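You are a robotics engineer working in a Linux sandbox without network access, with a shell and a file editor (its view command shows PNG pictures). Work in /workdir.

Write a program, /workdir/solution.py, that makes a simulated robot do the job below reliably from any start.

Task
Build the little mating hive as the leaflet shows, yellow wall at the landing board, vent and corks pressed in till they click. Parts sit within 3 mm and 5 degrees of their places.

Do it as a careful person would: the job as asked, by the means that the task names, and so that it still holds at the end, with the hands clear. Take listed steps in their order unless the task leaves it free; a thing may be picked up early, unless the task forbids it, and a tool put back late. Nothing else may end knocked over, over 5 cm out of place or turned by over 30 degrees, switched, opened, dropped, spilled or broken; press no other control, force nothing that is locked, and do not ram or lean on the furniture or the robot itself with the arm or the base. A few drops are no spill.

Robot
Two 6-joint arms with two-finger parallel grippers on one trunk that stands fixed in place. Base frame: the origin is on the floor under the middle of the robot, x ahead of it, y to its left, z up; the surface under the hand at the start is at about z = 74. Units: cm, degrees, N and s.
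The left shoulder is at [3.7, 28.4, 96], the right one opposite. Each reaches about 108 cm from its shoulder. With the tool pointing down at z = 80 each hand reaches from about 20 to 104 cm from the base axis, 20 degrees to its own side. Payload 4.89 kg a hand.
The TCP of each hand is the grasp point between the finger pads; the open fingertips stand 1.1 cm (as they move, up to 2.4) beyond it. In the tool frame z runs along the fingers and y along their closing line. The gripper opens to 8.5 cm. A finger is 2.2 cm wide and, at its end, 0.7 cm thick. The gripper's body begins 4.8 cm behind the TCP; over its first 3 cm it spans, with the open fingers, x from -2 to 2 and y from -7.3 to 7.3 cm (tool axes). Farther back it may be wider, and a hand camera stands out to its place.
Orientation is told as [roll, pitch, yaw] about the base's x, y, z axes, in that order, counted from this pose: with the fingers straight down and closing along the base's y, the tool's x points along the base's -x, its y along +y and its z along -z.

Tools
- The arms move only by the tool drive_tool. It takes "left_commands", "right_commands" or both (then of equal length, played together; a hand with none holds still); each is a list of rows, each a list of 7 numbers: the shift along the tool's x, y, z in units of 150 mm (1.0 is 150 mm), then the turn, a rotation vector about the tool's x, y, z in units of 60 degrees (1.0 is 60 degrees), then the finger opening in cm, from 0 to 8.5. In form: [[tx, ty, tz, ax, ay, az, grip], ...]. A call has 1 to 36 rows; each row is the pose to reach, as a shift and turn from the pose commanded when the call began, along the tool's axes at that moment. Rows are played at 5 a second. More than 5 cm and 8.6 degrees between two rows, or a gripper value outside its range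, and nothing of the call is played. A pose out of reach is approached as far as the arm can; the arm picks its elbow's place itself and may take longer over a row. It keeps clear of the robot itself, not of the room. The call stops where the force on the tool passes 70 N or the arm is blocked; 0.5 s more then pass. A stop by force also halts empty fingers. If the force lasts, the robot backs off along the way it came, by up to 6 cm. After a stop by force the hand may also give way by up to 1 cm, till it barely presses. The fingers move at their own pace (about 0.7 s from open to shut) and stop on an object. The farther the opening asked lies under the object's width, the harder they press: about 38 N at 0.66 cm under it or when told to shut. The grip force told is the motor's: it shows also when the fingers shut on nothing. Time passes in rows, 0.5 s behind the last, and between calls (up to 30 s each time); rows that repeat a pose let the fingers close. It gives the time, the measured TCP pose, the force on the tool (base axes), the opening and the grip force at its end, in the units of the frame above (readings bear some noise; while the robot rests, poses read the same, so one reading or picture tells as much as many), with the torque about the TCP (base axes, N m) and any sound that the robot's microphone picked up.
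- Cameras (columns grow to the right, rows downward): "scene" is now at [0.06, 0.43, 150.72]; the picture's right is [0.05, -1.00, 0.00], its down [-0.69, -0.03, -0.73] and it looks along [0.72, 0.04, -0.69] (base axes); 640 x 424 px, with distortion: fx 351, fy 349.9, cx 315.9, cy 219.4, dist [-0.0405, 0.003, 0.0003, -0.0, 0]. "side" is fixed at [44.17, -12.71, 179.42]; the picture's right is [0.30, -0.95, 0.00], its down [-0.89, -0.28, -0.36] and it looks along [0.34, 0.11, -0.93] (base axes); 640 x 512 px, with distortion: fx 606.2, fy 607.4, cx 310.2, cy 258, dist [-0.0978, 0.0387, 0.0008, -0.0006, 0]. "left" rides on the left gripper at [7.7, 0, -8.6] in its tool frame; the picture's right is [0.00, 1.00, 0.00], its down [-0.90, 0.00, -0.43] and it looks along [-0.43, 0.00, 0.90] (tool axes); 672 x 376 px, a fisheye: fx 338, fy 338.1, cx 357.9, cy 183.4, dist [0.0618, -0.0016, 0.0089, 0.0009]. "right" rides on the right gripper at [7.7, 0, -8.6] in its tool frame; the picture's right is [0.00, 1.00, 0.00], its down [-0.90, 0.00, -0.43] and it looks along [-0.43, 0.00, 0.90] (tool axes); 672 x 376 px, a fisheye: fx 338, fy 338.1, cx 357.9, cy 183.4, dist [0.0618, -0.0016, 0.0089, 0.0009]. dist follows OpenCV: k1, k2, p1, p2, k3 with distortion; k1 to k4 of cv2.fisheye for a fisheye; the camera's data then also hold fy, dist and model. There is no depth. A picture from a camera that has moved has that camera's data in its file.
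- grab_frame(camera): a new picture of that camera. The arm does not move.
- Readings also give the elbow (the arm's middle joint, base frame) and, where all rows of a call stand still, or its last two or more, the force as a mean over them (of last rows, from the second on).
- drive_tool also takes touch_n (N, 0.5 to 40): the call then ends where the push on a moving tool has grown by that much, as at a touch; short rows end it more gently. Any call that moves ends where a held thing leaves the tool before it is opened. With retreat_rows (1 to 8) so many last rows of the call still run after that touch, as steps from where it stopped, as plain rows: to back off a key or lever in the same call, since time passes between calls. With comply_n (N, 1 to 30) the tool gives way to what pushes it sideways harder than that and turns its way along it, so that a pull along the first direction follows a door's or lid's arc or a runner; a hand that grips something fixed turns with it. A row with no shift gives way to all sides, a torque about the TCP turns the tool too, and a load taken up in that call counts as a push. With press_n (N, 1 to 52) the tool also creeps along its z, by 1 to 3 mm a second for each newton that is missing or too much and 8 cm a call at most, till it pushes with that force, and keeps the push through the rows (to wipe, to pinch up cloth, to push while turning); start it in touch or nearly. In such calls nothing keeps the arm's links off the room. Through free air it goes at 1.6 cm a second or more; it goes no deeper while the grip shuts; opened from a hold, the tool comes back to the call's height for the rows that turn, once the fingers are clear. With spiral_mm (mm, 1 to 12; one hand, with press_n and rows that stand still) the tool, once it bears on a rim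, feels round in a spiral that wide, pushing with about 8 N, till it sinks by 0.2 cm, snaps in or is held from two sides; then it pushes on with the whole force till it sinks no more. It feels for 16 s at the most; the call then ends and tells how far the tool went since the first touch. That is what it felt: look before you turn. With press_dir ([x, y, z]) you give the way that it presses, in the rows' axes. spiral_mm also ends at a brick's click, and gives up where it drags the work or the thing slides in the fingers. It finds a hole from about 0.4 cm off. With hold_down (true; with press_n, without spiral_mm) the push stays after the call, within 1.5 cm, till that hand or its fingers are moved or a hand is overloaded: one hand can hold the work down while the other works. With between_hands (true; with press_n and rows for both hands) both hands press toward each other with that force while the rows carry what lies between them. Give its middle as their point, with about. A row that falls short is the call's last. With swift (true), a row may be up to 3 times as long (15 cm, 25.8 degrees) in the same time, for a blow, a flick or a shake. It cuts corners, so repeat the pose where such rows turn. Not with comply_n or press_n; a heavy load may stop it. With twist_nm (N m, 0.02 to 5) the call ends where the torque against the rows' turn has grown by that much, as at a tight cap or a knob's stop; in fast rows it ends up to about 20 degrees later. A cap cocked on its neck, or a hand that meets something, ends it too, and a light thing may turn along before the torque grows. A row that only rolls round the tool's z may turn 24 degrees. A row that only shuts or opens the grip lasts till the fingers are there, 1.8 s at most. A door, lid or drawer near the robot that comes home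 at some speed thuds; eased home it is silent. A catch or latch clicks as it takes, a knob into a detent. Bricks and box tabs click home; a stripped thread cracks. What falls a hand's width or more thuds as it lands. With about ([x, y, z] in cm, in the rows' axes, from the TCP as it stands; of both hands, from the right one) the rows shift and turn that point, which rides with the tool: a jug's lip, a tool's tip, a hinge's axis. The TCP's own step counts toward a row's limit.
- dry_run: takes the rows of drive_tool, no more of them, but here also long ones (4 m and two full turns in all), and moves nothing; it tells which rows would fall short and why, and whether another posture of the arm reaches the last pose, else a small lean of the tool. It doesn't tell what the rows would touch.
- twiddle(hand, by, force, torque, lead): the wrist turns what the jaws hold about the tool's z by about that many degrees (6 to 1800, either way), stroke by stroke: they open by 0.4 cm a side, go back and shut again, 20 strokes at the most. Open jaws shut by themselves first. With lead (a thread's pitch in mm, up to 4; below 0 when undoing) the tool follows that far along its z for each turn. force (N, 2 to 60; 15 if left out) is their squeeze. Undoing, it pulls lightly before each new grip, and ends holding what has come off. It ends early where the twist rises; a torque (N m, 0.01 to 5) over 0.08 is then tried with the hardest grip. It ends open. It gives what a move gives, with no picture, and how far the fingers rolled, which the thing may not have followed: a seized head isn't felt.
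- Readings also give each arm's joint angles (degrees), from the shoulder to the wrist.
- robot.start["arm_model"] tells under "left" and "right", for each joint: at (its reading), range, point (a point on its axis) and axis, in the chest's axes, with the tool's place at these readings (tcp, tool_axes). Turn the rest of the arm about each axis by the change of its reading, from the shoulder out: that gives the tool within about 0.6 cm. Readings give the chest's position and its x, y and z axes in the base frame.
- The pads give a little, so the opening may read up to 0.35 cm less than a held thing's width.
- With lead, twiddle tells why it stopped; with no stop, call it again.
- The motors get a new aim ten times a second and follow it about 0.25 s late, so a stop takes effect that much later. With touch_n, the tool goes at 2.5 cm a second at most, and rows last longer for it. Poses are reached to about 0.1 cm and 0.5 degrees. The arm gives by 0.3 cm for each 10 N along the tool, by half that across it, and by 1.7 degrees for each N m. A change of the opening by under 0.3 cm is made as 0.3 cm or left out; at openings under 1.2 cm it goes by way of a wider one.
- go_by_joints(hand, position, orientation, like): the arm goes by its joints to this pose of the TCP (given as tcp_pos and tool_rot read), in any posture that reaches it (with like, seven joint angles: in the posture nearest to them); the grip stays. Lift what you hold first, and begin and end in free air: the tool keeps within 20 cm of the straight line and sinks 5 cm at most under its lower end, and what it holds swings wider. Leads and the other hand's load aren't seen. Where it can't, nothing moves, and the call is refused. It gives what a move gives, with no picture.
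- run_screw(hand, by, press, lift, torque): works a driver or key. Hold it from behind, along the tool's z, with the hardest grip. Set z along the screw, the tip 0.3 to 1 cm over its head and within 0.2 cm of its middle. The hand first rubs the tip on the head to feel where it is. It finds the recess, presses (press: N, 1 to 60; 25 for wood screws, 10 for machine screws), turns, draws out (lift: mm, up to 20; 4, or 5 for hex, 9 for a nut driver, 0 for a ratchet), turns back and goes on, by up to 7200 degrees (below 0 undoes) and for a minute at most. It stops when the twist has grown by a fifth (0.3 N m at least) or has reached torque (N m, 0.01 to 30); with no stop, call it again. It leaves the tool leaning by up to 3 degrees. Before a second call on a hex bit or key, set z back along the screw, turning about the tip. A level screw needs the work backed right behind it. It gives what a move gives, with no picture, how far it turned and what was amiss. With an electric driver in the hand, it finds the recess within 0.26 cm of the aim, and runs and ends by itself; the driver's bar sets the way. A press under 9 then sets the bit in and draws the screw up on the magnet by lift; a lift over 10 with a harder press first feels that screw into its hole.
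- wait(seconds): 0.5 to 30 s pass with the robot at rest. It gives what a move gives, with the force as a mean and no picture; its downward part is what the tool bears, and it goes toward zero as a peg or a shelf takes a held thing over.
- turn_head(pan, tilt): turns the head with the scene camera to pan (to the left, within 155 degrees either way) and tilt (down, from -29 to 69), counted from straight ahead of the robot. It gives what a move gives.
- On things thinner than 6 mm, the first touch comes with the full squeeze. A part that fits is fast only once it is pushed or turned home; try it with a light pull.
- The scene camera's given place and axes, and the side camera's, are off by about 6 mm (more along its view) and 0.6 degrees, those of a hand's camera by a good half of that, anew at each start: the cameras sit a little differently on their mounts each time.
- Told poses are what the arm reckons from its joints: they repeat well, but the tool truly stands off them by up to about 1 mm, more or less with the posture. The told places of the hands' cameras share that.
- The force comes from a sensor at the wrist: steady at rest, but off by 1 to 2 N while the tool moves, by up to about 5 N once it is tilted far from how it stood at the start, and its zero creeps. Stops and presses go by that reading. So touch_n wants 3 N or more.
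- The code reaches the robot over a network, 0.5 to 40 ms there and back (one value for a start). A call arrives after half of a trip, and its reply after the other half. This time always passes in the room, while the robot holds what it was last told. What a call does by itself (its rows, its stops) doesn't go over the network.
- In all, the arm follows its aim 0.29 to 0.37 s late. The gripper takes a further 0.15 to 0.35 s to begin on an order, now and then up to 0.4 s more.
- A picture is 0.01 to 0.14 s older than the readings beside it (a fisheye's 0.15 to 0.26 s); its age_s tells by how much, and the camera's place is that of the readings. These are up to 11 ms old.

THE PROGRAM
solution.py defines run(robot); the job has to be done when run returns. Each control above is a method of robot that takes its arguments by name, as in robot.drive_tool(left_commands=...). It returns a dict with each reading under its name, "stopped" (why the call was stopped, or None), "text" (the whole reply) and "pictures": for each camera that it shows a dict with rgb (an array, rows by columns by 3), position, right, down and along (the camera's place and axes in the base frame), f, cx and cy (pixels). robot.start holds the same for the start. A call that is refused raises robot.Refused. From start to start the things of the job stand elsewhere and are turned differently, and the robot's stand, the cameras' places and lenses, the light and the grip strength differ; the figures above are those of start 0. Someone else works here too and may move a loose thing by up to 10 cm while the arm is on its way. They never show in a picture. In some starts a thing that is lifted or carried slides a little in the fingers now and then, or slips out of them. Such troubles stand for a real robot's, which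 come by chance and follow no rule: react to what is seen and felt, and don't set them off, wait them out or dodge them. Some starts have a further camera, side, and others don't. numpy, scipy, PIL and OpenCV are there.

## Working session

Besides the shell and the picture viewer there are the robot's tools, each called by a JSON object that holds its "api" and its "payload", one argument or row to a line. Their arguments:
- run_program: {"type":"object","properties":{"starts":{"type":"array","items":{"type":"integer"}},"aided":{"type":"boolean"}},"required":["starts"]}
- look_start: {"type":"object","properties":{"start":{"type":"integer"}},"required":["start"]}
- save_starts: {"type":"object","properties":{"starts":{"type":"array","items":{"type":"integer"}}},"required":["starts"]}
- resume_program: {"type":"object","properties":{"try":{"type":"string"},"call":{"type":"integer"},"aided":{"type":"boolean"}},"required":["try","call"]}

Start 0 reads:
time_s: 0.0
left_tcp_pos: [52.2, 20.41, 109.8]
left_tool_rot: [0.0, 0.0, 0.0]
left_contact_force: [0.0, 0.0, 0.0]
left_wrist_torque: [0.0, 0.0, 0.0]
left_finger_gap: 8.51
left_grasp_force: 0.1
left_joint angles: [9.8, 0.3, 0.0, 96.2, 96.6, 90.0, 9.8]
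left_elbow: [6.11, 41.3, 138.49]
right_tcp_pos: [61.23, -29.58, 105.78]
right_tool_rot: [0.0, 0.0, 0.0]
right_contact_force: [0.0, 0.0, 0.0]
right_wrist_torque: [0.0, 0.0, 0.0]
right_finger_gap: 8.51
right_grasp_force: 0.0
right_joint angles: [-1.0, 9.0, 0.0, 92.8, 101.8, 90.0, -1.0]
right_elbow: [12.59, -41.39, 137.99]
chest position: [0.01, 0.0, 95.99]
chest axes: [[1.0, 0.0, 0.0], [0.0, 1.0, 0.0], [0.0, 0.0, 1.0]]
head pan, tilt: [2.8, 43.5]
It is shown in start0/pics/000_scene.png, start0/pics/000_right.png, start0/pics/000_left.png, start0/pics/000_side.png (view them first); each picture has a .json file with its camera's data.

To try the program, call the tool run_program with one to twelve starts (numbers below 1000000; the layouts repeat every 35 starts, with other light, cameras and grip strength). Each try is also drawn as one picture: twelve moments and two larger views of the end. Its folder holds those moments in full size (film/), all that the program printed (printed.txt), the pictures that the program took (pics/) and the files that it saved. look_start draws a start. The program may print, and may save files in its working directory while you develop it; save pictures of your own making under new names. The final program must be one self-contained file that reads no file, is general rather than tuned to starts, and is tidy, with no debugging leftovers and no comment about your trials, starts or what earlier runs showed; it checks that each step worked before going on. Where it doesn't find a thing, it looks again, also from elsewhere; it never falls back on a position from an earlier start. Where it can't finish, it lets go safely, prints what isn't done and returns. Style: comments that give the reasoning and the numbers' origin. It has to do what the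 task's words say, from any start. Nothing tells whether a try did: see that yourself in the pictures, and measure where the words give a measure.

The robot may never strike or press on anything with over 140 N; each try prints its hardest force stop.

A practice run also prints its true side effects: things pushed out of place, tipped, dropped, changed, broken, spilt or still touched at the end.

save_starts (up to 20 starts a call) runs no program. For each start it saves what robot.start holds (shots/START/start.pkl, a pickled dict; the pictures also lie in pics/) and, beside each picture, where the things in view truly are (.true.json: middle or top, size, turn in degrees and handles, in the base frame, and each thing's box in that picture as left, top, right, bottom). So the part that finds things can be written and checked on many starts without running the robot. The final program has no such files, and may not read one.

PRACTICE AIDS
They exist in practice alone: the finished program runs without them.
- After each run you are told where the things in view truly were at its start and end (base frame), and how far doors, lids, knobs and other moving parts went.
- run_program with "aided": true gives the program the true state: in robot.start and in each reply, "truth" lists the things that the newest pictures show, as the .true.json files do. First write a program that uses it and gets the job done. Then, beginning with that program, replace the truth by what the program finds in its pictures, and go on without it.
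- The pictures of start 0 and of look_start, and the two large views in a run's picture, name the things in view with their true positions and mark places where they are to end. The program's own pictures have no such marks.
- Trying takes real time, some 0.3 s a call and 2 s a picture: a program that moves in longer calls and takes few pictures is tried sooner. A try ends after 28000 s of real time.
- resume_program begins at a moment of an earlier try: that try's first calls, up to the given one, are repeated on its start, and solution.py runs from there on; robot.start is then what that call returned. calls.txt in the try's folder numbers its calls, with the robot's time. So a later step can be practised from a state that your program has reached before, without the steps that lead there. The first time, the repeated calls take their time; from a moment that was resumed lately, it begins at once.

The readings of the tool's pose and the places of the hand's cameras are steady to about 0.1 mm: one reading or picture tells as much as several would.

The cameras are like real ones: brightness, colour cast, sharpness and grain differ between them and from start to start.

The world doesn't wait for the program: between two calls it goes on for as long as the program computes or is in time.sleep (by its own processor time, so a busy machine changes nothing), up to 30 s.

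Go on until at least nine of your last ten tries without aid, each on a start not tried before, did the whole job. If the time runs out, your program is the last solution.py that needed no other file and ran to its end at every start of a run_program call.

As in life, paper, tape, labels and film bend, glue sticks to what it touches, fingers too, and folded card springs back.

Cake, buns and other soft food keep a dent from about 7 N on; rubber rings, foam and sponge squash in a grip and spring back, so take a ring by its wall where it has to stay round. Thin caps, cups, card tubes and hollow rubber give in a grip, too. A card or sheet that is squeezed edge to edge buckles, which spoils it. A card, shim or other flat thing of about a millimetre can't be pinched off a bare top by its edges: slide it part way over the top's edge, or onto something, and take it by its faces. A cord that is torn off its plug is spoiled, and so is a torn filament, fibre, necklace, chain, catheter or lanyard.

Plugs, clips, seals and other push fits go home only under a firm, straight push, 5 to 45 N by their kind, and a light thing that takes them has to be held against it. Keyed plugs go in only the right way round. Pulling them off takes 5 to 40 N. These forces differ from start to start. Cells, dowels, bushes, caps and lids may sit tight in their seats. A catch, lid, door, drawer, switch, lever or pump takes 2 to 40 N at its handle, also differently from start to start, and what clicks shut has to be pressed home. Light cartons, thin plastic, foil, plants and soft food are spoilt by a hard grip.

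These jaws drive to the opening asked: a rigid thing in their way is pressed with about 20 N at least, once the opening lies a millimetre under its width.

```bash
cd /workdir; ls -laR . | head -60; cat start0/pics/*.json; nproc; free -g; python3 -c "import cv2, scipy, numpy; print(cv2.__version__, scipy.__version__, numpy.__version__)"
```

```text
.:
total 16
drwxr-xr-x  4 agent agent 4096 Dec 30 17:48 .
drwxr-xr-x 22 root  root  4096 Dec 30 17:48 ..
drwxr-xr-x  2 agent agent 4096 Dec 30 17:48 pics
drwxr-xr-x  3 agent agent 4096 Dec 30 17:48 start0

./pics:
total 8
drwxr-xr-x 2 agent agent 4096 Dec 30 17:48 .
drwxr-xr-x 4 agent agent 4096 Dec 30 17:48 ..

./start0:
total 12
drwxr-xr-x 3 agent agent 4096 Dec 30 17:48 .
drwxr-xr-x 4 agent agent 4096 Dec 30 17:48 ..
drwxr-xr-x 2 agent agent 4096 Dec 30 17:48 pics

./start0/pics:
total 1672
drwxr-xr-x 2 agent agent   4096 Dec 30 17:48 .
drwxr-xr-x 3 agent agent   4096 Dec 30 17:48 ..
-rw-r--r-- 1 agent agent    262 Jan  1  1970 000_left.json
-rw-r--r-- 1 agent agent 338383 Jan  1  1970 000_left.png
-rw-r--r-- 1 agent agent    270 Jan  1  1970 000_right.json
-rw-r--r-- 1 agent agent 419045 Jan  1  1970 000_right.png
-rw-r--r-- 1 agent agent    268 Jan  1  1970 000_scene.json
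-rw-r--r-- 1 agent agent 380032 Jan  1  1970 000_scene.png
-rw-r--r-- 1 agent agent    274 Jan  1  1970 000_side.json
-rw-r--r-- 1 agent agent 542680 Jan  1  1970 000_side.png
{"position": [44.63, 20.34, 118.37], "right": [0.001, 1.0, 0.0], "down": [0.903, -0.0009, 0.4298], "along": [0.4298, -0.0004, -0.903], "f": 338.0, "cx": 357.9, "cy": 183.4, "fy": 338.1, "dist": [0.0618, -0.0016, 0.0089, 0.0009], "model": "fisheye", "age_s": 0.2}{"position": [53.45, -29.6, 114.29], "right": [0.0004, 1.0, 0.0001], "down": [0.9028, -0.0004, 0.4301], "along": [0.4301, -0.0001, -0.9028], "f": 338.0, "cx": 357.9, "cy": 183.4, "fy": 338.1, "dist": [0.0618, -0.0016, 0.0089, 0.0009], "model": "fisheye", "age_s": 0.226}{"position": [0.06, 0.43, 150.72], "right": [0.0496, -0.9988, 0.0], "down": [-0.6878, -0.0342, -0.7251], "along": [0.7242, 0.036, -0.6887], "f": 351.0, "cx": 315.9, "cy": 219.4, "fy": 349.9, "dist": [-0.0405, 0.003, 0.0003, -0.0, 0], "model": "radial", "age_s": 0.089}{"position": [44.17, -12.71, 179.42], "right": [0.2992, -0.9542, 0.0], "down": [-0.8907, -0.2793, -0.3587], "along": [0.3422, 0.1073, -0.9335], "f": 606.2, "cx": 310.2, "cy": 258.0, "fy": 607.4, "dist": [-0.0978, 0.0387, 0.0008, -0.0006, 0], "model": "radial", "age_s": 0.1}2
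               total        used        free      shared  buff/cache   available
Mem:               3           0           3           0           0           3
Swap:              0           0           0
4.12.0 1.16.1 2.3.5
```

View /workdir/start0/pics/000_scene.png

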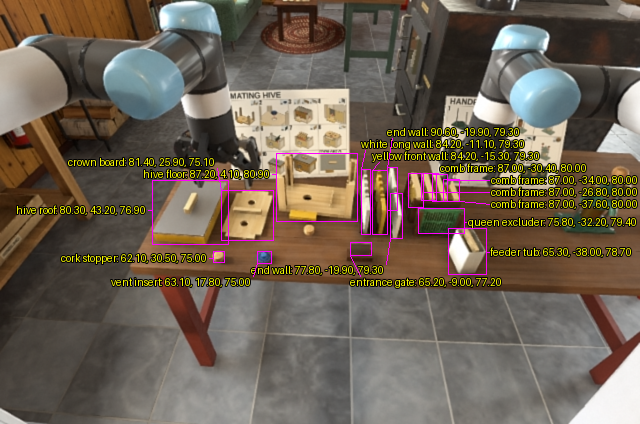

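View /workdir/start0/pics/000_side.png

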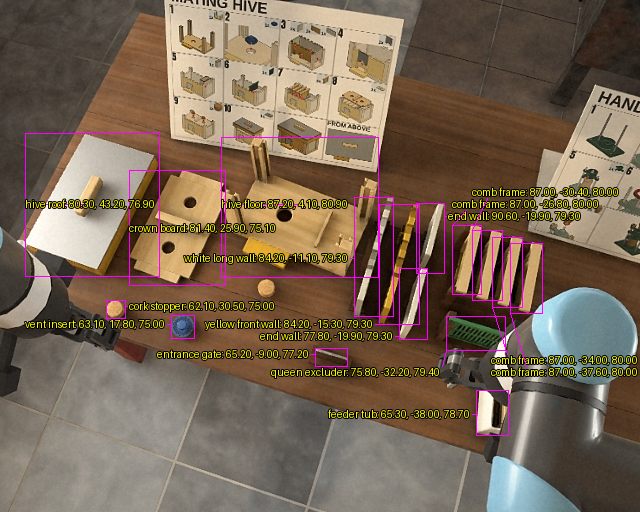

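View /workdir/start0/pics/000_left.png

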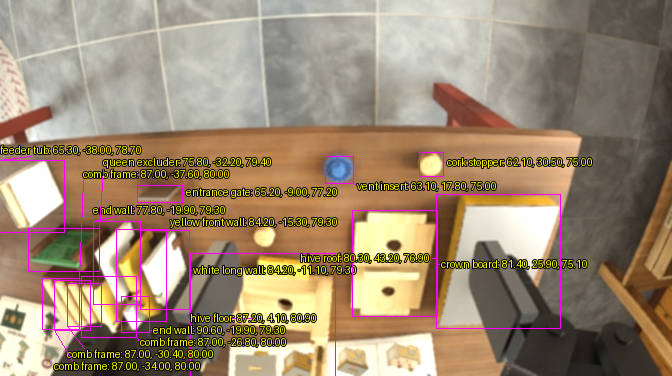

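View /workdir/start0/pics/000_right.png

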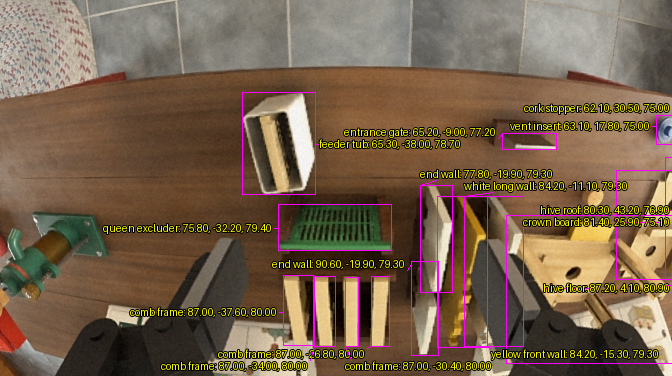

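{"api": "save_starts", "payload": {
  "starts": [0,1,2,3,4,5,6,7,8,9,10,11,12,13,14,15,16,17,18,19]
}}

```text
shots/0: start.pkl, pics/000_scene.true.json, pics/000_right.true.json, pics/000_left.true.json, pics/000_side.true.json
shots/1: start.pkl, pics/000_scene.true.json, pics/000_right.true.json, pics/000_left.true.json, pics/000_side.true.json
shots/2: start.pkl, pics/000_scene.true.json, pics/000_right.true.json, pics/000_left.true.json, pics/000_side.true.json
shots/3: start.pkl, pics/000_scene.true.json, pics/000_right.true.json, pics/000_left.true.json, pics/000_side.true.json
shots/4: start.pkl, pics/000_scene.true.json, pics/000_right.true.json, pics/000_left.true.json, pics/000_side.true.json
shots/5: start.pkl, pics/000_scene.true.json, pics/000_right.true.json, pics/000_left.true.json, pics/000_side.true.json
shots/6: start.pkl, pics/000_scene.true.json, pics/000_right.true.json, pics/000_left.true.json, pics/000_side.true.json
shots/7: start.pkl, pics/000_scene.true.json, pics/000_right.true.json, pics/000_left.true.json, pics/000_side.true.json
shots/8: start.pkl, pics/000_scene.true.json, pics/000_right.true.json, pics/000_left.true.json, pics/000_side.true.json
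shots/9: start.pkl, pics/000_scene.true.json, pics/000_right.true.json, pics/000_left.true.json, pics/000_side.true.json
shots/10: start.pkl, pics/000_scene.true.json, pics/000_right.true.json, pics/000_left.true.json, pics/000_side.true.json
shots/11: start.pkl, pics/000_scene.true.json, pics/000_right.true.json, pics/000_left.true.json, pics/000_side.true.json
shots/12: start.pkl, pics/000_scene.true.json, pics/000_right.true.json, pics/000_left.true.json, pics/000_side.true.json
shots/13: start.pkl, pics/000_scene.true.json, pics/000_right.true.json, pics/000_left.true.json, pics/000_side.true.json
shots/14: start.pkl, pics/000_scene.true.json, pics/000_right.true.json, pics/000_left.true.json, pics/000_side.true.json
shots/15: start.pkl, pics/000_scene.true.json, pics/000_right.true.json, pics/000_left.true.json, pics/000_side.true.json
shots/16: start.pkl, pics/000_scene.true.json, pics/000_right.true.json, pics/000_left.true.json, pics/000_side.true.json
shots/17: start.pkl, pics/000_scene.true.json, pics/000_right.true.json, pics/000_left.true.json, pics/000_side.true.json
shots/18: start.pkl, pics/000_scene.true.json, pics/000_right.true.json, pics/000_left.true.json, pics/000_side.true.json
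shots/19: start.pkl, pics/000_scene.true.json, pics/000_right.true.json, pics/000_left.true.json, pics/000_side.true.json
```

```bash
cd /workdir; ls -R shots | head -40
```

```text
shots:
0
1
10
11
12
13
14
15
16
17
18
19
2
3
4
5
6
7
8
9

shots/0:
pics
start.pkl

shots/0/pics:
000_left.json
000_left.png
000_left.true.json
000_right.json
000_right.png
000_right.true.json
000_scene.json
000_scene.png
000_scene.true.json
000_side.json
000_side.png
000_side.true.json
```

{"api": "save_starts", "payload": {
  "starts": [20,21,22,23,24,25,26,27,28,29,30,31,32,33,34]
}}

```text
shots/20: start.pkl, pics/000_scene.true.json, pics/000_right.true.json, pics/000_left.true.json, pics/000_side.true.json
shots/21: start.pkl, pics/000_scene.true.json, pics/000_right.true.json, pics/000_left.true.json, pics/000_side.true.json
shots/22: start.pkl, pics/000_scene.true.json, pics/000_right.true.json, pics/000_left.true.json, pics/000_side.true.json
shots/23: start.pkl, pics/000_scene.true.json, pics/000_right.true.json, pics/000_left.true.json, pics/000_side.true.json
shots/24: start.pkl, pics/000_scene.true.json, pics/000_right.true.json, pics/000_left.true.json, pics/000_side.true.json
shots/25: start.pkl, pics/000_scene.true.json, pics/000_right.true.json, pics/000_left.true.json, pics/000_side.true.json
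shots/26: start.pkl, pics/000_scene.true.json, pics/000_right.true.json, pics/000_left.true.json, pics/000_side.true.json
shots/27: start.pkl, pics/000_scene.true.json, pics/000_right.true.json, pics/000_left.true.json, pics/000_side.true.json
shots/28: start.pkl, pics/000_scene.true.json, pics/000_right.true.json, pics/000_left.true.json, pics/000_side.true.json
shots/29: start.pkl, pics/000_scene.true.json, pics/000_right.true.json, pics/000_left.true.json, pics/000_side.true.json
shots/30: start.pkl, pics/000_scene.true.json, pics/000_right.true.json, pics/000_left.true.json, pics/000_side.true.json
shots/31: start.pkl, pics/000_scene.true.json, pics/000_right.true.json, pics/000_left.true.json, pics/000_side.true.json
shots/32: start.pkl, pics/000_scene.true.json, pics/000_right.true.json, pics/000_left.true.json, pics/000_side.true.json
shots/33: start.pkl, pics/000_scene.true.json, pics/000_right.true.json, pics/000_left.true.json, pics/000_side.true.json
shots/34: start.pkl, pics/000_scene.true.json, pics/000_right.true.json, pics/000_left.true.json, pics/000_side.true.json
```

```bash
cd /workdir; cat shots/0/pics/000_scene.true.json; echo; python3 -c "
import pickle
d=pickle.load(open('shots/0/start.pkl','rb'))
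for k,v in d.items():
    if k=='pictures':
        for c,p in v.items(): print(c,{a:(b if a!='rgb' else b.shape) for a,b in p.items()})
    else: print(k,v)
"
```

```text
{"time_s": 0.0, "things": [{"name": "hive floor", "centre": [87.2, 4.1, 80.9], "size": [23.2, 16.6, 13.8], "yaw": -96.0, "tilt": 0, "foot_top_z": [74.0, 87.8], "box": [276, 153, 357, 221]}, {"name": "yellow front wall", "centre": [84.2, -15.3, 79.3], "size": [19.7, 1.8, 9.6], "yaw": 180.0, "tilt": 0, "foot_top_z": [74.5, 84.1], "box": [372, 170, 387, 234]}, {"name": "white long wall", "centre": [84.2, -11.1, 79.3], "size": [19.7, 1.0, 9.6], "yaw": -180.0, "tilt": 0, "foot_top_z": [74.5, 84.1], "box": [361, 169, 370, 234]}, {"name": "end wall", "centre": [77.8, -19.9, 79.3], "size": [1.0, 10.1, 9.6], "yaw": -90.0, "tilt": 0, "foot_top_z": [74.5, 84.1], "box": [390, 193, 402, 238]}, {"name": "end wall", "centre": [90.6, -19.9, 79.3], "size": [1.0, 10.1, 9.6], "yaw": -90.0, "tilt": 0, "foot_top_z": [74.5, 84.1], "box": [387, 167, 397, 210]}, {"name": "comb frame", "centre": [87.0, -26.8, 80.0], "size": [1.7, 12.4, 8.4], "yaw": -90.0, "tilt": 0, "foot_top_z": [75.8, 84.2], "box": [408, 173, 423, 207]}, {"name": "comb frame", "centre": [87.0, -30.4, 80.0], "size": [1.7, 12.4, 8.4], "yaw": -90.0, "tilt": 0, "foot_top_z": [75.8, 84.2], "box": [421, 173, 436, 200]}, {"name": "comb frame", "centre": [87.0, -34.0, 80.0], "size": [1.7, 12.4, 8.4], "yaw": -90.0, "tilt": 0, "foot_top_z": [75.8, 84.2], "box": [432, 174, 447, 201]}, {"name": "comb frame", "centre": [87.0, -37.6, 80.0], "size": [1.7, 12.4, 8.4], "yaw": -90.0, "tilt": 0, "foot_top_z": [75.8, 84.2], "box": [443, 179, 459, 201]}, {"name": "queen excluder", "centre": [75.8, -32.2, 79.4], "size": [0.6, 12.4, 9.5], "yaw": 0.0, "tilt": 0, "foot_top_z": [74.7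, 84.2], "box": [418, 208, 464, 233]}, {"name": "feeder tub", "centre": [65.3, -38.0, 78.7], "size": [4.8, 8.8, 9.4], "yaw": -82.0, "tilt": 0, "foot_top_z": [74.0, 83.4], "box": [448, 228, 486, 274]}, {"name": "entrance gate", "centre": [65.2, -9.0, 77.2], "size": [5.4, 0.4, 5.6], "yaw": -90.0, "tilt": 0, "foot_top_z": [74.4, 80.0], "box": [350, 242, 371, 255]}, {"name": "crown board", "centre": [81.4, 25.9, 75.1], "size": [22.0, 12.4, 2.2], "yaw": -3.0, "tilt": 0, "foot_top_z": [74.0, 76.2], "box": [221, 190, 273, 240]}, {"name": "hive roof", "centre": [80.3, 43.2, 76.9], "size": [24.9, 15.3, 5.8], "yaw": -2.0, "tilt": 0, "foot_top_z": [74.0, 79.8], "box": [152, 180, 228, 244]}, {"name": "vent insert", "centre": [63.1, 17.8, 75.0], "size": [4.0, 4.0, 2.0], "yaw": 139.0, "tilt": 0, "foot_top_z": [74.0, 76.0], "box": [257, 251, 271, 263]}, {"name": "cork stopper", "centre": [62.1, 30.5, 75.0], "size": [3.0, 3.0, 2.0], "yaw": -61.0, "tilt": 0, "foot_top_z": [74.0, 76.0], "box": [213, 251, 224, 262]}]}
stopped None
text time_s: 0.0
left_tcp_pos: [52.2, 20.41, 109.8]
left_tool_rot: [0.0, 0.0, 0.0]
left_contact_force: [0.0, 0.0, 0.0]
left_wrist_torque: [0.0, 0.0, 0.0]
left_finger_gap: 8.51
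left_grasp_force: 0.1
left_joint angles: [9.8, 0.3, 0.0, 96.2, 96.6, 90.0, 9.8]
left_elbow: [6.11, 41.3, 138.49]
right_tcp_pos: [61.23, -29.58, 105.78]
right_tool_rot: [0.0, 0.0, 0.0]
right_contact_force: [0.0, 0.0, 0.0]
right_wrist_torque: [0.0, 0.0, 0.0]
right_finger_gap: 8.51
right_grasp_force: 0.0
right_joint angles: [-1.0, 9.0, 0.0, 92.8, 101.8, 90.0, -1.0]
right_elbow: [12.59, -41.39, 137.99]
chest position: [0.01, 0.0, 95.99]
chest axes: [[1.0, 0.0, 0.0], [0.0, 1.0, 0.0], [0.0, 0.0, 1.0]]
head pan, tilt: [2.8, 43.5]
time_s 0.0
left_tcp_pos [52.2, 20.41, 109.8]
left_tool_rot [0.0, 0.0, 0.0]
left_contact_force [0.0, 0.0, 0.0]
left_wrist_torque [0.0, 0.0, 0.0]
left_finger_gap 8.51
left_grasp_force 0.1
left_joint angles [9.8, 0.3, 0.0, 96.2, 96.6, 90.0, 9.8]
left_elbow [6.11, 41.3, 138.49]
right_tcp_pos [61.23, -29.58, 105.78]
right_tool_rot [0.0, 0.0, 0.0]
right_contact_force [0.0, 0.0, 0.0]
right_wrist_torque [0.0, 0.0, 0.0]
right_finger_gap 8.51
right_grasp_force 0.0
right_joint angles [-1.0, 9.0, 0.0, 92.8, 101.8, 90.0, -1.0]
right_elbow [12.59, -41.39, 137.99]
chest position [0.01, 0.0, 95.99]
chest axes [[1.0, 0.0, 0.0], [0.0, 1.0, 0.0], [0.0, 0.0, 1.0]]
head pan, tilt [2.8, 43.5]
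scene {'position': array([6.0000e-02, 4.3000e-01, 1.5072e+02]), 'right': array([ 0.0496, -0.9988,  0.    ]), 'down': array([-0.6878, -0.0342, -0.7251]), 'along': array([ 0.7242,  0.036 , -0.6887]), 'f': 351.0, 'cx': 315.9, 'cy': 219.4, 'fy': 349.9, 'dist': array([-0.0405,  0.003 ,  0.0003, -0.    ,  0.    ]), 'model': 'radial', 'age_s': 0.089, 'rgb': (424, 640, 3)}
right {'position': array([ 53.45, -29.6 , 114.29]), 'right': array([4.e-04, 1.e+00, 1.e-04]), 'down': array([ 9.028e-01, -4.000e-04,  4.301e-01]), 'along': array([ 4.301e-01, -1.000e-04, -9.028e-01]), 'f': 338.0, 'cx': 357.9, 'cy': 183.4, 'fy': 338.1, 'dist': array([ 0.0618, -0.0016,  0.0089,  0.0009]), 'model': 'fisheye', 'age_s': 0.226, 'rgb': (376, 672, 3)}
left {'position': array([ 44.63,  20.34, 118.37]), 'right': array([0.001, 1.   , 0.   ]), 'down': array([ 9.030e-01, -9.000e-04,  4.298e-01]), 'along': array([ 4.298e-01, -4.000e-04, -9.030e-01]), 'f': 338.0, 'cx': 357.9, 'cy': 183.4, 'fy': 338.1, 'dist': array([ 0.0618, -0.0016,  0.0089,  0.0009]), 'model': 'fisheye', 'age_s': 0.2, 'rgb': (376, 672, 3)}
side {'position': array([ 44.17, -12.71, 179.42]), 'right': array([ 0.2992, -0.9542,  0.    ]), 'down': array([-0.8907, -0.2793, -0.3587]), 'along': array([ 0.3422,  0.1073, -0.9335]), 'f': 606.2, 'cx': 310.2, 'cy': 258.0, 'fy': 607.4, 'dist': array([-0.0978,  0.0387,  0.0008, -0.0006,  0.    ]), 'model': 'radial', 'age_s': 0.1, 'rgb': (512, 640, 3)}
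arm_model {'left': {'at': [9.8, 0.35, 0.0, 96.24, 96.58, 90.01, 9.75], 'range': [[-170.0, 170.0], [-95.0, 112.0], [0.0, 0.0], [2.0, 164.0], [-66.0, 273.0], [-170.0, 170.0], [-175.0, 175.0]], 'point': [[6.0, 42.0, 0.0], [3.65, 28.4, 0.0], [3.65, 28.4, 0.0], [6.13, 41.27, 42.5], [44.51, 34.64, 38.0], [42.35, 22.12, 38.0], [52.2, 20.42, 28.0]], 'axis': [[0.0, 0.0, -1.0], [0.1702, 0.9854, 0.0], [0.0, 0.0, 0.0], [0.1702, 0.9854, 0.0], [-0.1702, -0.9854, 0.0], [0.9854, -0.1702, -0.0002], [0.0002, -0.0002, 1.0]], 'slides': [False, False, False, False, False, False, False], 'tcp': [52.2, 20.43, 13.79], 'tool_axes': [[-1.0, 0.0009, 0.0002], [0.0009, 1.0, 0.0002], [-0.0002, 0.0002, -1.0]]}, 'right': {'at': [-1.03, 8.97, 0.0, 92.81, 101.78, 89.99, -1.02], 'range': [[-170.0, 170.0], [-95.0, 112.0], [0.0, 0.0], [2.0, 164.0], [-66.0, 273.0], [-170.0, 170.0], [-175.0, 175.0]], 'point': [[6.0, -42.0, 0.0], [6.25, -28.2, 0.0], [6.25, -28.2, 0.0], [12.64, -41.42, 41.98], [51.0, -42.11, 33.98], [51.23, -29.41, 33.98], [61.23, -29.59, 23.98]], 'axis': [[0.0, 0.0, 1.0], [0.0181, 0.9998, 0.0], [0.0, 0.0, 0.0], [0.0181, 0.9998, 0.0], [-0.0181, -0.9998, 0.0], [-0.9998, 0.0181, 0.0], [0.0, 0.0001, -1.0]], 'slides': [False, False, False, False, False, False, False], 'tcp': [61.23, -29.59, 9.77], 'tool_axes': [[-1.0, 0.0002, 0.0], [0.0002, 1.0, 0.0001], [0.0, 0.0001, -1.0]]}}
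```

```bash
cd /workdir; cat > /tmp/lay.py <<'E'
import json,glob,pickle,numpy as np
for s in range(35):
    T={}
    for f in sorted(glob.glob(f'shots/{s}/pics/*.true.json')):
        for t in json.load(open(f))['things']:
            T[(t['name'],tuple(t['centre']))]=t
    d=pickle.load(open(f'shots/{s}/start.pkl','rb'))
    print('==',s,list(d['pictures']),d['left_tcp_pos'],d['right_tcp_pos'],d['head pan, tilt'], d['chest position'])
    if s<6:
      for k in sorted(T): 
        t=T[k]; print('  ',t['name'],t['centre'],t['size'],t['yaw'],t['tilt'],t['foot_top_z'], {a:b for a,b in t.items() if a not in('name','centre','size','yaw','tilt','foot_top_z','box')})
E
python3 /tmp/lay.py
```

```text
== 0 ['scene', 'right', 'left', 'side'] [52.2, 20.41, 109.8] [61.23, -29.58, 105.78] [2.8, 43.5] [0.01, 0.0, 95.99]
   comb frame [87.0, -37.6, 80.0] [1.7, 12.4, 8.4] -90.0 0 [75.8, 84.2] {}
   comb frame [87.0, -34.0, 80.0] [1.7, 12.4, 8.4] -90.0 0 [75.8, 84.2] {}
   comb frame [87.0, -30.4, 80.0] [1.7, 12.4, 8.4] -90.0 0 [75.8, 84.2] {}
   comb frame [87.0, -26.8, 80.0] [1.7, 12.4, 8.4] -90.0 0 [75.8, 84.2] {}
   cork stopper [62.1, 30.5, 75.0] [3.0, 3.0, 2.0] -61.0 0 [74.0, 76.0] {}
   crown board [81.4, 25.9, 75.1] [22.0, 12.4, 2.2] -3.0 0 [74.0, 76.2] {}
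   end wall [77.8, -19.9, 79.3] [1.0, 10.1, 9.6] -90.0 0 [74.5, 84.1] {}
   end wall [90.6, -19.9, 79.3] [1.0, 10.1, 9.6] -90.0 0 [74.5, 84.1] {}
   entrance gate [65.2, -9.0, 77.2] [5.4, 0.4, 5.6] -90.0 0 [74.4, 80.0] {}
   feeder tub [65.3, -38.0, 78.7] [4.8, 8.8, 9.4] -82.0 0 [74.0, 83.4] {}
   hive floor [87.2, 4.1, 80.9] [23.2, 16.6, 13.8] -96.0 0 [74.0, 87.8] {}
   hive roof [80.3, 43.2, 76.9] [24.9, 15.3, 5.8] -2.0 0 [74.0, 79.8] {}
   queen excluder [75.8, -32.2, 79.4] [0.6, 12.4, 9.5] 0.0 0 [74.7, 84.2] {}
   vent insert [63.1, 17.8, 75.0] [4.0, 4.0, 2.0] 139.0 0 [74.0, 76.0] {}
   white long wall [84.2, -11.1, 79.3] [19.7, 1.0, 9.6] -180.0 0 [74.5, 84.1] {}
   yellow front wall [84.2, -15.3, 79.3] [19.7, 1.8, 9.6] 180.0 0 [74.5, 84.1] {}
== 1 ['scene', 'right', 'left', 'side'] [57.12, 18.9, 106.66] [62.14, -35.21, 109.01] [-2.7, 43.2] [-0.0, 0.01, 96.0]
   comb frame [87.0, -37.6, 80.0] [1.7, 12.4, 8.4] -90.0 0 [75.8, 84.2] {}
   comb frame [87.0, -34.0, 80.0] [1.7, 12.4, 8.4] -90.0 0 [75.8, 84.2] {}
   comb frame [87.0, -30.4, 80.0] [1.7, 12.4, 8.4] -90.0 0 [75.8, 84.2] {}
   comb frame [87.0, -26.8, 80.0] [1.7, 12.4, 8.4] -90.0 0 [75.8, 84.2] {}
   cork stopper [65.1, 13.8, 75.0] [3.0, 3.0, 2.0] 27.0 0 [74.0, 76.0] {}
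   crown board [73.1, 28.6, 75.1] [22.0, 12.4, 2.2] -1.0 0 [74.0, 76.2] {}
   end wall [77.8, -19.9, 79.3] [1.0, 10.1, 9.6] -90.0 0 [74.5, 84.1] {}
   end wall [90.6, -19.9, 79.3] [1.0, 10.1, 9.6] -90.0 0 [74.5, 84.1] {}
   entrance gate [65.2, -9.0, 77.2] [5.4, 0.4, 5.6] -90.0 0 [74.4, 80.0] {}
   feeder tub [75.4, -49.7, 78.7] [4.8, 8.8, 9.4] 91.0 0 [74.0, 83.4] {}
   hive floor [84.4, 5.9, 80.9] [23.2, 16.6, 13.8] -99.0 0 [74.0, 87.8] {}
   hive roof [80.6, 44.9, 76.9] [24.9, 15.3, 5.8] -3.0 0 [74.0, 79.8] {}
   queen excluder [75.8, -32.2, 79.4] [0.6, 12.4, 9.5] 0.0 0 [74.7, 84.2] {}
   vent insert [67.8, -31.1, 75.0] [4.0, 4.0, 2.0] -122.0 0 [74.0, 76.0] {}
   white long wall [84.2, -11.1, 79.3] [19.7, 1.0, 9.6] -180.0 0 [74.5, 84.1] {}
   yellow front wall [84.2, -15.3, 79.3] [19.7, 1.8, 9.6] 180.0 0 [74.5, 84.1] {}
== 2 ['scene', 'right', 'left', 'side'] [62.34, 25.46, 106.62] [49.71, -25.92, 103.8] [6.4, 43.5] [0.02, 0.01, 96.01]
   comb frame [87.0, -37.6, 80.0] [1.7, 12.4, 8.4] -90.0 0 [75.8, 84.2] {}
   comb frame [87.0, -34.0, 80.0] [1.7, 12.4, 8.4] -90.0 0 [75.8, 84.2] {}
   comb frame [87.0, -30.4, 80.0] [1.7, 12.4, 8.4] -90.0 0 [75.8, 84.2] {}
   comb frame [87.0, -26.8, 80.0] [1.7, 12.4, 8.4] -90.0 0 [75.8, 84.2] {}
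   cork stopper [66.2, 20.4, 75.0] [3.0, 3.0, 2.0] -124.0 0 [74.0, 76.0] {}
   crown board [86.7, 25.7, 75.1] [22.0, 12.4, 2.2] 1.0 0 [74.0, 76.2] {}
   end wall [77.8, -19.9, 79.3] [1.0, 10.1, 9.6] -90.0 0 [74.5, 84.1] {}
   end wall [90.6, -19.9, 79.3] [1.0, 10.1, 9.6] -90.0 0 [74.5, 84.1] {}
   entrance gate [65.2, -9.0, 77.2] [5.4, 0.4, 5.6] -90.0 0 [74.4, 80.0] {}
   feeder tub [64.7, 6.9, 78.7] [4.8, 8.8, 9.4] -42.0 0 [74.0, 83.4] {}
   hive floor [80.6, 5.5, 80.9] [23.2, 16.6, 13.8] -91.0 0 [74.0, 87.8] {}
   hive roof [84.1, 43.5, 76.9] [24.9, 15.3, 5.8] 3.0 0 [74.0, 79.8] {}
   queen excluder [75.8, -32.2, 79.4] [0.6, 12.4, 9.5] 0.0 0 [74.7, 84.2] {}
   vent insert [93.7, -5.0, 75.0] [4.0, 4.0, 2.0] 114.0 0 [74.0, 76.0] {}
   white long wall [86.6, -10.9, 79.3] [19.7, 1.0, 9.6] 177.0 0 [74.5, 84.1] {}
   yellow front wall [84.2, -15.3, 79.3] [19.7, 1.8, 9.6] 180.0 0 [74.5, 84.1] {}
== 3 ['scene', 'right', 'left', 'side'] [58.12, 16.85, 101.25] [67.51, -38.64, 100.59] [2.9, 42.0] [-0.0, 0.0, 96.0]
   comb frame [87.0, -37.6, 80.0] [1.7, 12.4, 8.4] -90.0 0 [75.8, 84.2] {}
   comb frame [87.0, -34.0, 80.0] [1.7, 12.4, 8.4] -90.0 0 [75.8, 84.2] {}
   comb frame [87.0, -30.4, 80.0] [1.7, 12.4, 8.4] -90.0 0 [75.8, 84.2] {}
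   comb frame [87.0, -26.8, 80.0] [1.7, 12.4, 8.4] -90.0 0 [75.8, 84.2] {}
   cork stopper [62.5, 34.8, 75.0] [3.0, 3.0, 2.0] -60.0 0 [74.0, 76.0] {}
   crown board [85.8, 26.8, 75.1] [22.0, 12.4, 2.2] -2.0 0 [74.0, 76.2] {}
   end wall [77.8, -19.9, 79.3] [1.0, 10.1, 9.6] -90.0 0 [74.5, 84.1] {}
   end wall [90.6, -19.9, 79.3] [1.0, 10.1, 9.6] -90.0 0 [74.5, 84.1] {}
   entrance gate [65.2, -9.0, 77.2] [5.4, 0.4, 5.6] -90.0 0 [74.4, 80.0] {}
   feeder tub [85.5, -48.7, 78.7] [4.8, 8.8, 9.4] 144.0 0 [74.0, 83.4] {}
   hive floor [86.3, 3.8, 80.9] [23.2, 16.6, 13.8] -96.0 0 [74.0, 87.8] {}
   hive roof [83.2, 46.4, 76.9] [24.9, 15.3, 5.8] -175.0 0 [74.0, 79.8] {}
   queen excluder [75.8, -32.2, 79.4] [0.6, 12.4, 9.5] 0.0 0 [74.7, 84.2] {}
   vent insert [65.5, 18.5, 75.0] [4.0, 4.0, 2.0] -12.0 0 [74.0, 76.0] {}
   white long wall [84.2, -11.1, 79.3] [19.7, 1.0, 9.6] -180.0 0 [74.5, 84.1] {}
   yellow front wall [84.2, -15.3, 79.3] [19.7, 1.8, 9.6] 180.0 0 [74.5, 84.1] {}
== 4 ['scene', 'right', 'left', 'side'] [57.0, 25.31, 103.08] [57.44, -23.07, 110.91] [8.4, 42.4] [0.01, 0.03, 95.99]
   comb frame [87.0, -27.6, 80.0] [1.7, 12.4, 8.4] -90.0 0 [75.8, 84.2] {}
   comb frame [87.0, -24.0, 80.0] [1.7, 12.4, 8.4] -90.0 0 [75.8, 84.2] {}
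   comb frame [87.0, -20.4, 80.0] [1.7, 12.4, 8.4] -90.0 0 [75.8, 84.2] {}
   comb frame [87.0, -16.8, 80.0] [1.7, 12.4, 8.4] -90.0 0 [75.8, 84.2] {}
   cork stopper [66.6, 36.0, 75.0] [3.0, 3.0, 2.0] 2.0 0 [74.0, 76.0] {}
   crown board [83.5, 36.8, 75.1] [22.0, 12.4, 2.2] 1.0 0 [74.0, 76.2] {}
   end wall [77.8, -9.9, 79.3] [1.0, 10.1, 9.6] -90.0 0 [74.5, 84.1] {}
   end wall [90.6, -9.9, 79.3] [1.0, 10.1, 9.6] -90.0 0 [74.5, 84.1] {}
   entrance gate [65.2, 1.0, 77.2] [5.4, 0.4, 5.6] -90.0 0 [74.4, 80.0] {}
   feeder tub [66.1, 11.8, 78.7] [4.8, 8.8, 9.4] 24.0 0 [74.0, 83.4] {}
   hive floor [82.3, 16.1, 80.9] [23.2, 16.6, 13.8] -92.0 0 [74.0, 87.8] {}
   hive roof [84.5, 53.4, 76.9] [24.9, 15.3, 5.8] -5.0 0 [74.0, 79.8] {}
   queen excluder [75.8, -22.2, 79.4] [0.6, 12.4, 9.5] 0.0 0 [74.7, 84.2] {}
   vent insert [70.2, -2.3, 75.0] [4.0, 4.0, 2.0] 105.0 0 [74.0, 76.0] {}
   white long wall [84.2, -1.1, 79.3] [19.7, 1.0, 9.6] -180.0 0 [74.5, 84.1] {}
   yellow front wall [84.2, -5.3, 79.3] [19.7, 1.8, 9.6] 180.0 0 [74.5, 84.1] {}
== 5 ['scene', 'right', 'left', 'side'] [64.43, 28.13, 109.81] [58.87, -23.61, 109.24] [0.6, 43.2] [0.0, -0.0, 96.0]
   comb frame [87.0, -37.6, 80.0] [1.7, 12.4, 8.4] -90.0 0 [75.8, 84.2] {}
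   comb frame [87.0, -34.0, 80.0] [1.7, 12.4, 8.4] -90.0 0 [75.8, 84.2] {}
   comb frame [87.0, -30.4, 80.0] [1.7, 12.4, 8.4] -90.0 0 [75.8, 84.2] {}
   comb frame [87.0, -26.8, 80.0] [1.7, 12.4, 8.4] -90.0 0 [75.8, 84.2] {}
   cork stopper [62.1, 19.3, 75.0] [3.0, 3.0, 2.0] 63.0 0 [74.0, 76.0] {}
   crown board [84.2, 26.9, 75.1] [22.0, 12.4, 2.2] 0.0 0 [74.0, 76.2] {}
   end wall [77.8, -19.9, 79.3] [1.0, 10.1, 9.6] -90.0 0 [74.5, 84.1] {}
   end wall [90.6, -19.9, 79.3] [1.0, 10.1, 9.6] -90.0 0 [74.5, 84.1] {}
   entrance gate [65.2, -9.0, 77.2] [5.4, 0.4, 5.6] -90.0 0 [74.4, 80.0] {}
   feeder tub [87.8, -45.1, 78.7] [4.8, 8.8, 9.4] -88.0 0 [74.0, 83.4] {}
   hive floor [83.9, 4.7, 80.9] [23.2, 16.6, 13.8] -99.0 0 [74.0, 87.8] {}
   hive roof [80.5, 44.6, 76.9] [24.9, 15.3, 5.8] -1.0 0 [74.0, 79.8] {}
   queen excluder [75.8, -32.2, 79.4] [0.6, 12.4, 9.5] 0.0 0 [74.7, 84.2] {}
   vent insert [63.3, 0.7, 75.0] [4.0, 4.0, 2.0] -56.0 0 [74.0, 76.0] {}
   white long wall [84.2, -11.1, 79.3] [19.7, 1.0, 9.6] -180.0 0 [74.5, 84.1] {}
   yellow front wall [84.2, -15.3, 79.3] [19.7, 1.8, 9.6] 180.0 0 [74.5, 84.1] {}
== 6 ['scene', 'right', 'left', 'side'] [54.39, 36.6, 108.13] [60.92, -17.22, 108.97] [8.9, 43.9] [0.01, -0.0, 95.99]
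== 7 ['scene', 'right', 'left', 'side'] [54.04, 29.38, 101.67] [54.38, -13.58, 104.51] [9.4, 43.7] [-0.01, 0.02, 96.01]
== 8 ['scene', 'right', 'left', 'side'] [62.59, 19.73, 102.04] [67.6, -27.86, 100.18] [-0.8, 42.9] [-0.01, -0.0, 95.98]
== 9 ['scene', 'right', 'left', 'side'] [51.38, 22.43, 103.48] [53.97, -15.16, 103.37] [11.8, 39.1] [0.01, -0.0, 96.01]
== 10 ['scene', 'right', 'left', 'side'] [61.8, 18.29, 109.26] [62.79, -24.01, 104.66] [3.6, 41.2] [-0.01, -0.01, 95.99]
== 11 ['scene', 'right', 'left', 'side'] [53.92, 15.29, 107.61] [64.3, -28.99, 105.97] [3.7, 42.2] [-0.02, -0.01, 96.01]
== 12 ['scene', 'right', 'left', 'side'] [56.84, 18.79, 106.68] [57.82, -22.06, 105.42] [10.3, 43.7] [-0.01, 0.03, 95.99]
== 13 ['scene', 'right', 'left', 'side'] [54.21, 37.02, 109.26] [54.08, -14.76, 110.91] [18.2, 45.0] [-0.01, -0.0, 96.01]
== 14 ['scene', 'right', 'left', 'side'] [62.99, 23.58, 106.88] [61.73, -33.56, 103.0] [3.7, 44.0] [-0.01, 0.0, 96.01]
== 15 ['scene', 'right', 'left', 'side'] [61.97, 26.39, 109.82] [56.88, -16.6, 100.11] [8.4, 43.3] [0.0, -0.02, 96.02]
== 16 ['scene', 'right', 'left', 'side'] [63.29, 36.28, 99.98] [54.09, -25.94, 100.0] [1.0, 37.8] [-0.01, -0.0, 96.01]
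== 17 ['scene', 'right', 'left', 'side'] [62.56, 28.52, 105.89] [39.44, -59.76, 102.79] [14.1, 45.1] [-0.0, 0.0, 96.01]
== 18 ['scene', 'right', 'left', 'side'] [69.92, 39.69, 105.07] [57.13, -19.16, 105.43] [9.3, 43.4] [0.02, 0.0, 96.01]
== 19 ['scene', 'right', 'left', 'side'] [56.57, 41.03, 106.11] [58.19, -12.92, 108.05] [12.7, 42.0] [-0.01, -0.01, 96.0]
== 20 ['scene', 'right', 'left', 'side'] [68.73, 21.82, 102.54] [59.54, -32.77, 110.75] [10.0, 44.9] [0.01, -0.01, 96.0]
== 21 ['scene', 'right', 'left', 'side'] [52.54, 19.36, 102.84] [58.32, -27.89, 106.76] [2.9, 39.2] [0.0, 0.01, 95.99]
== 22 ['scene', 'right', 'left', 'side'] [54.12, 14.56, 107.91] [59.9, -30.85, 103.87] [7.1, 43.2] [-0.03, 0.01, 96.0]
== 23 ['scene', 'right', 'left', 'side'] [45.53, 38.7, 103.92] [54.33, -13.9, 103.9] [20.7, 46.0] [-0.02, -0.02, 95.99]
== 24 ['scene', 'right', 'left', 'side'] [54.09, 14.71, 110.33] [58.92, -34.95, 102.14] [4.2, 43.5] [-0.01, -0.02, 96.0]
== 25 ['scene', 'right', 'left', 'side'] [56.41, 22.1, 109.34] [51.79, -21.4, 110.58] [9.3, 43.6] [-0.01, 0.02, 96.0]
== 26 ['scene', 'right', 'left', 'side'] [49.98, 25.38, 110.63] [66.77, -22.92, 100.85] [5.8, 43.5] [-0.0, -0.0, 96.02]
== 27 ['scene', 'right', 'left', 'side'] [56.82, 41.23, 106.57] [54.03, -15.04, 107.96] [11.0, 43.1] [0.0, 0.0, 96.0]
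== 28 ['scene', 'right', 'left', 'side'] [63.44, 41.37, 110.47] [52.57, -19.45, 104.16] [6.8, 43.3] [0.01, -0.02, 96.0]
== 29 ['scene', 'right', 'left', 'side'] [53.04, 18.2, 105.11] [51.37, -30.52, 106.37] [14.5, 36.6] [0.0, -0.02, 96.0]
== 30 ['scene', 'right', 'left', 'side'] [69.92, 35.32, 101.06] [59.1, -17.73, 109.98] [13.2, 43.0] [-0.0, 0.0, 96.0]
== 31 ['scene', 'right', 'left', 'side'] [50.83, 23.6, 101.32] [56.69, -19.46, 103.4] [4.6, 42.6] [-0.04, -0.01, 96.0]
== 32 ['scene', 'right', 'left', 'side'] [53.04, 31.95, 106.95] [58.56, -18.72, 105.31] [12.1, 43.1] [0.01, -0.01, 95.99]
== 33 ['scene', 'right', 'left', 'side'] [58.33, 32.08, 102.41] [54.24, -13.95, 108.28] [8.3, 34.5] [0.01, 0.02, 96.0]
== 34 ['scene', 'right', 'left', 'side'] [51.74, 21.55, 111.05] [56.22, -22.69, 100.21] [4.9, 43.5] [0.02, 0.02, 96.0]
```

```bash
cd /workdir; mkdir -p tmp; python3 -c "
import cv2,numpy as np
ims=[cv2.imread(f'shots/{s}/pics/000_scene.png') for s in range(12)]
ims=[cv2.resize(i,(640,424)) for i in ims]
cv2.imwrite('tmp/sc0.png',np.vstack([np.hstack(ims[i*3:i*3+3]) for i in range(4)]))
im=cv2.imread('shots/0/pics/000_side.png')
cv2.imwrite('tmp/leaf.png',cv2.resize(im[0:180,150:420],None,fx=5,fy=5,interpolation=cv2.INTER_CUBIC))
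"
```

```text
(no output)
```

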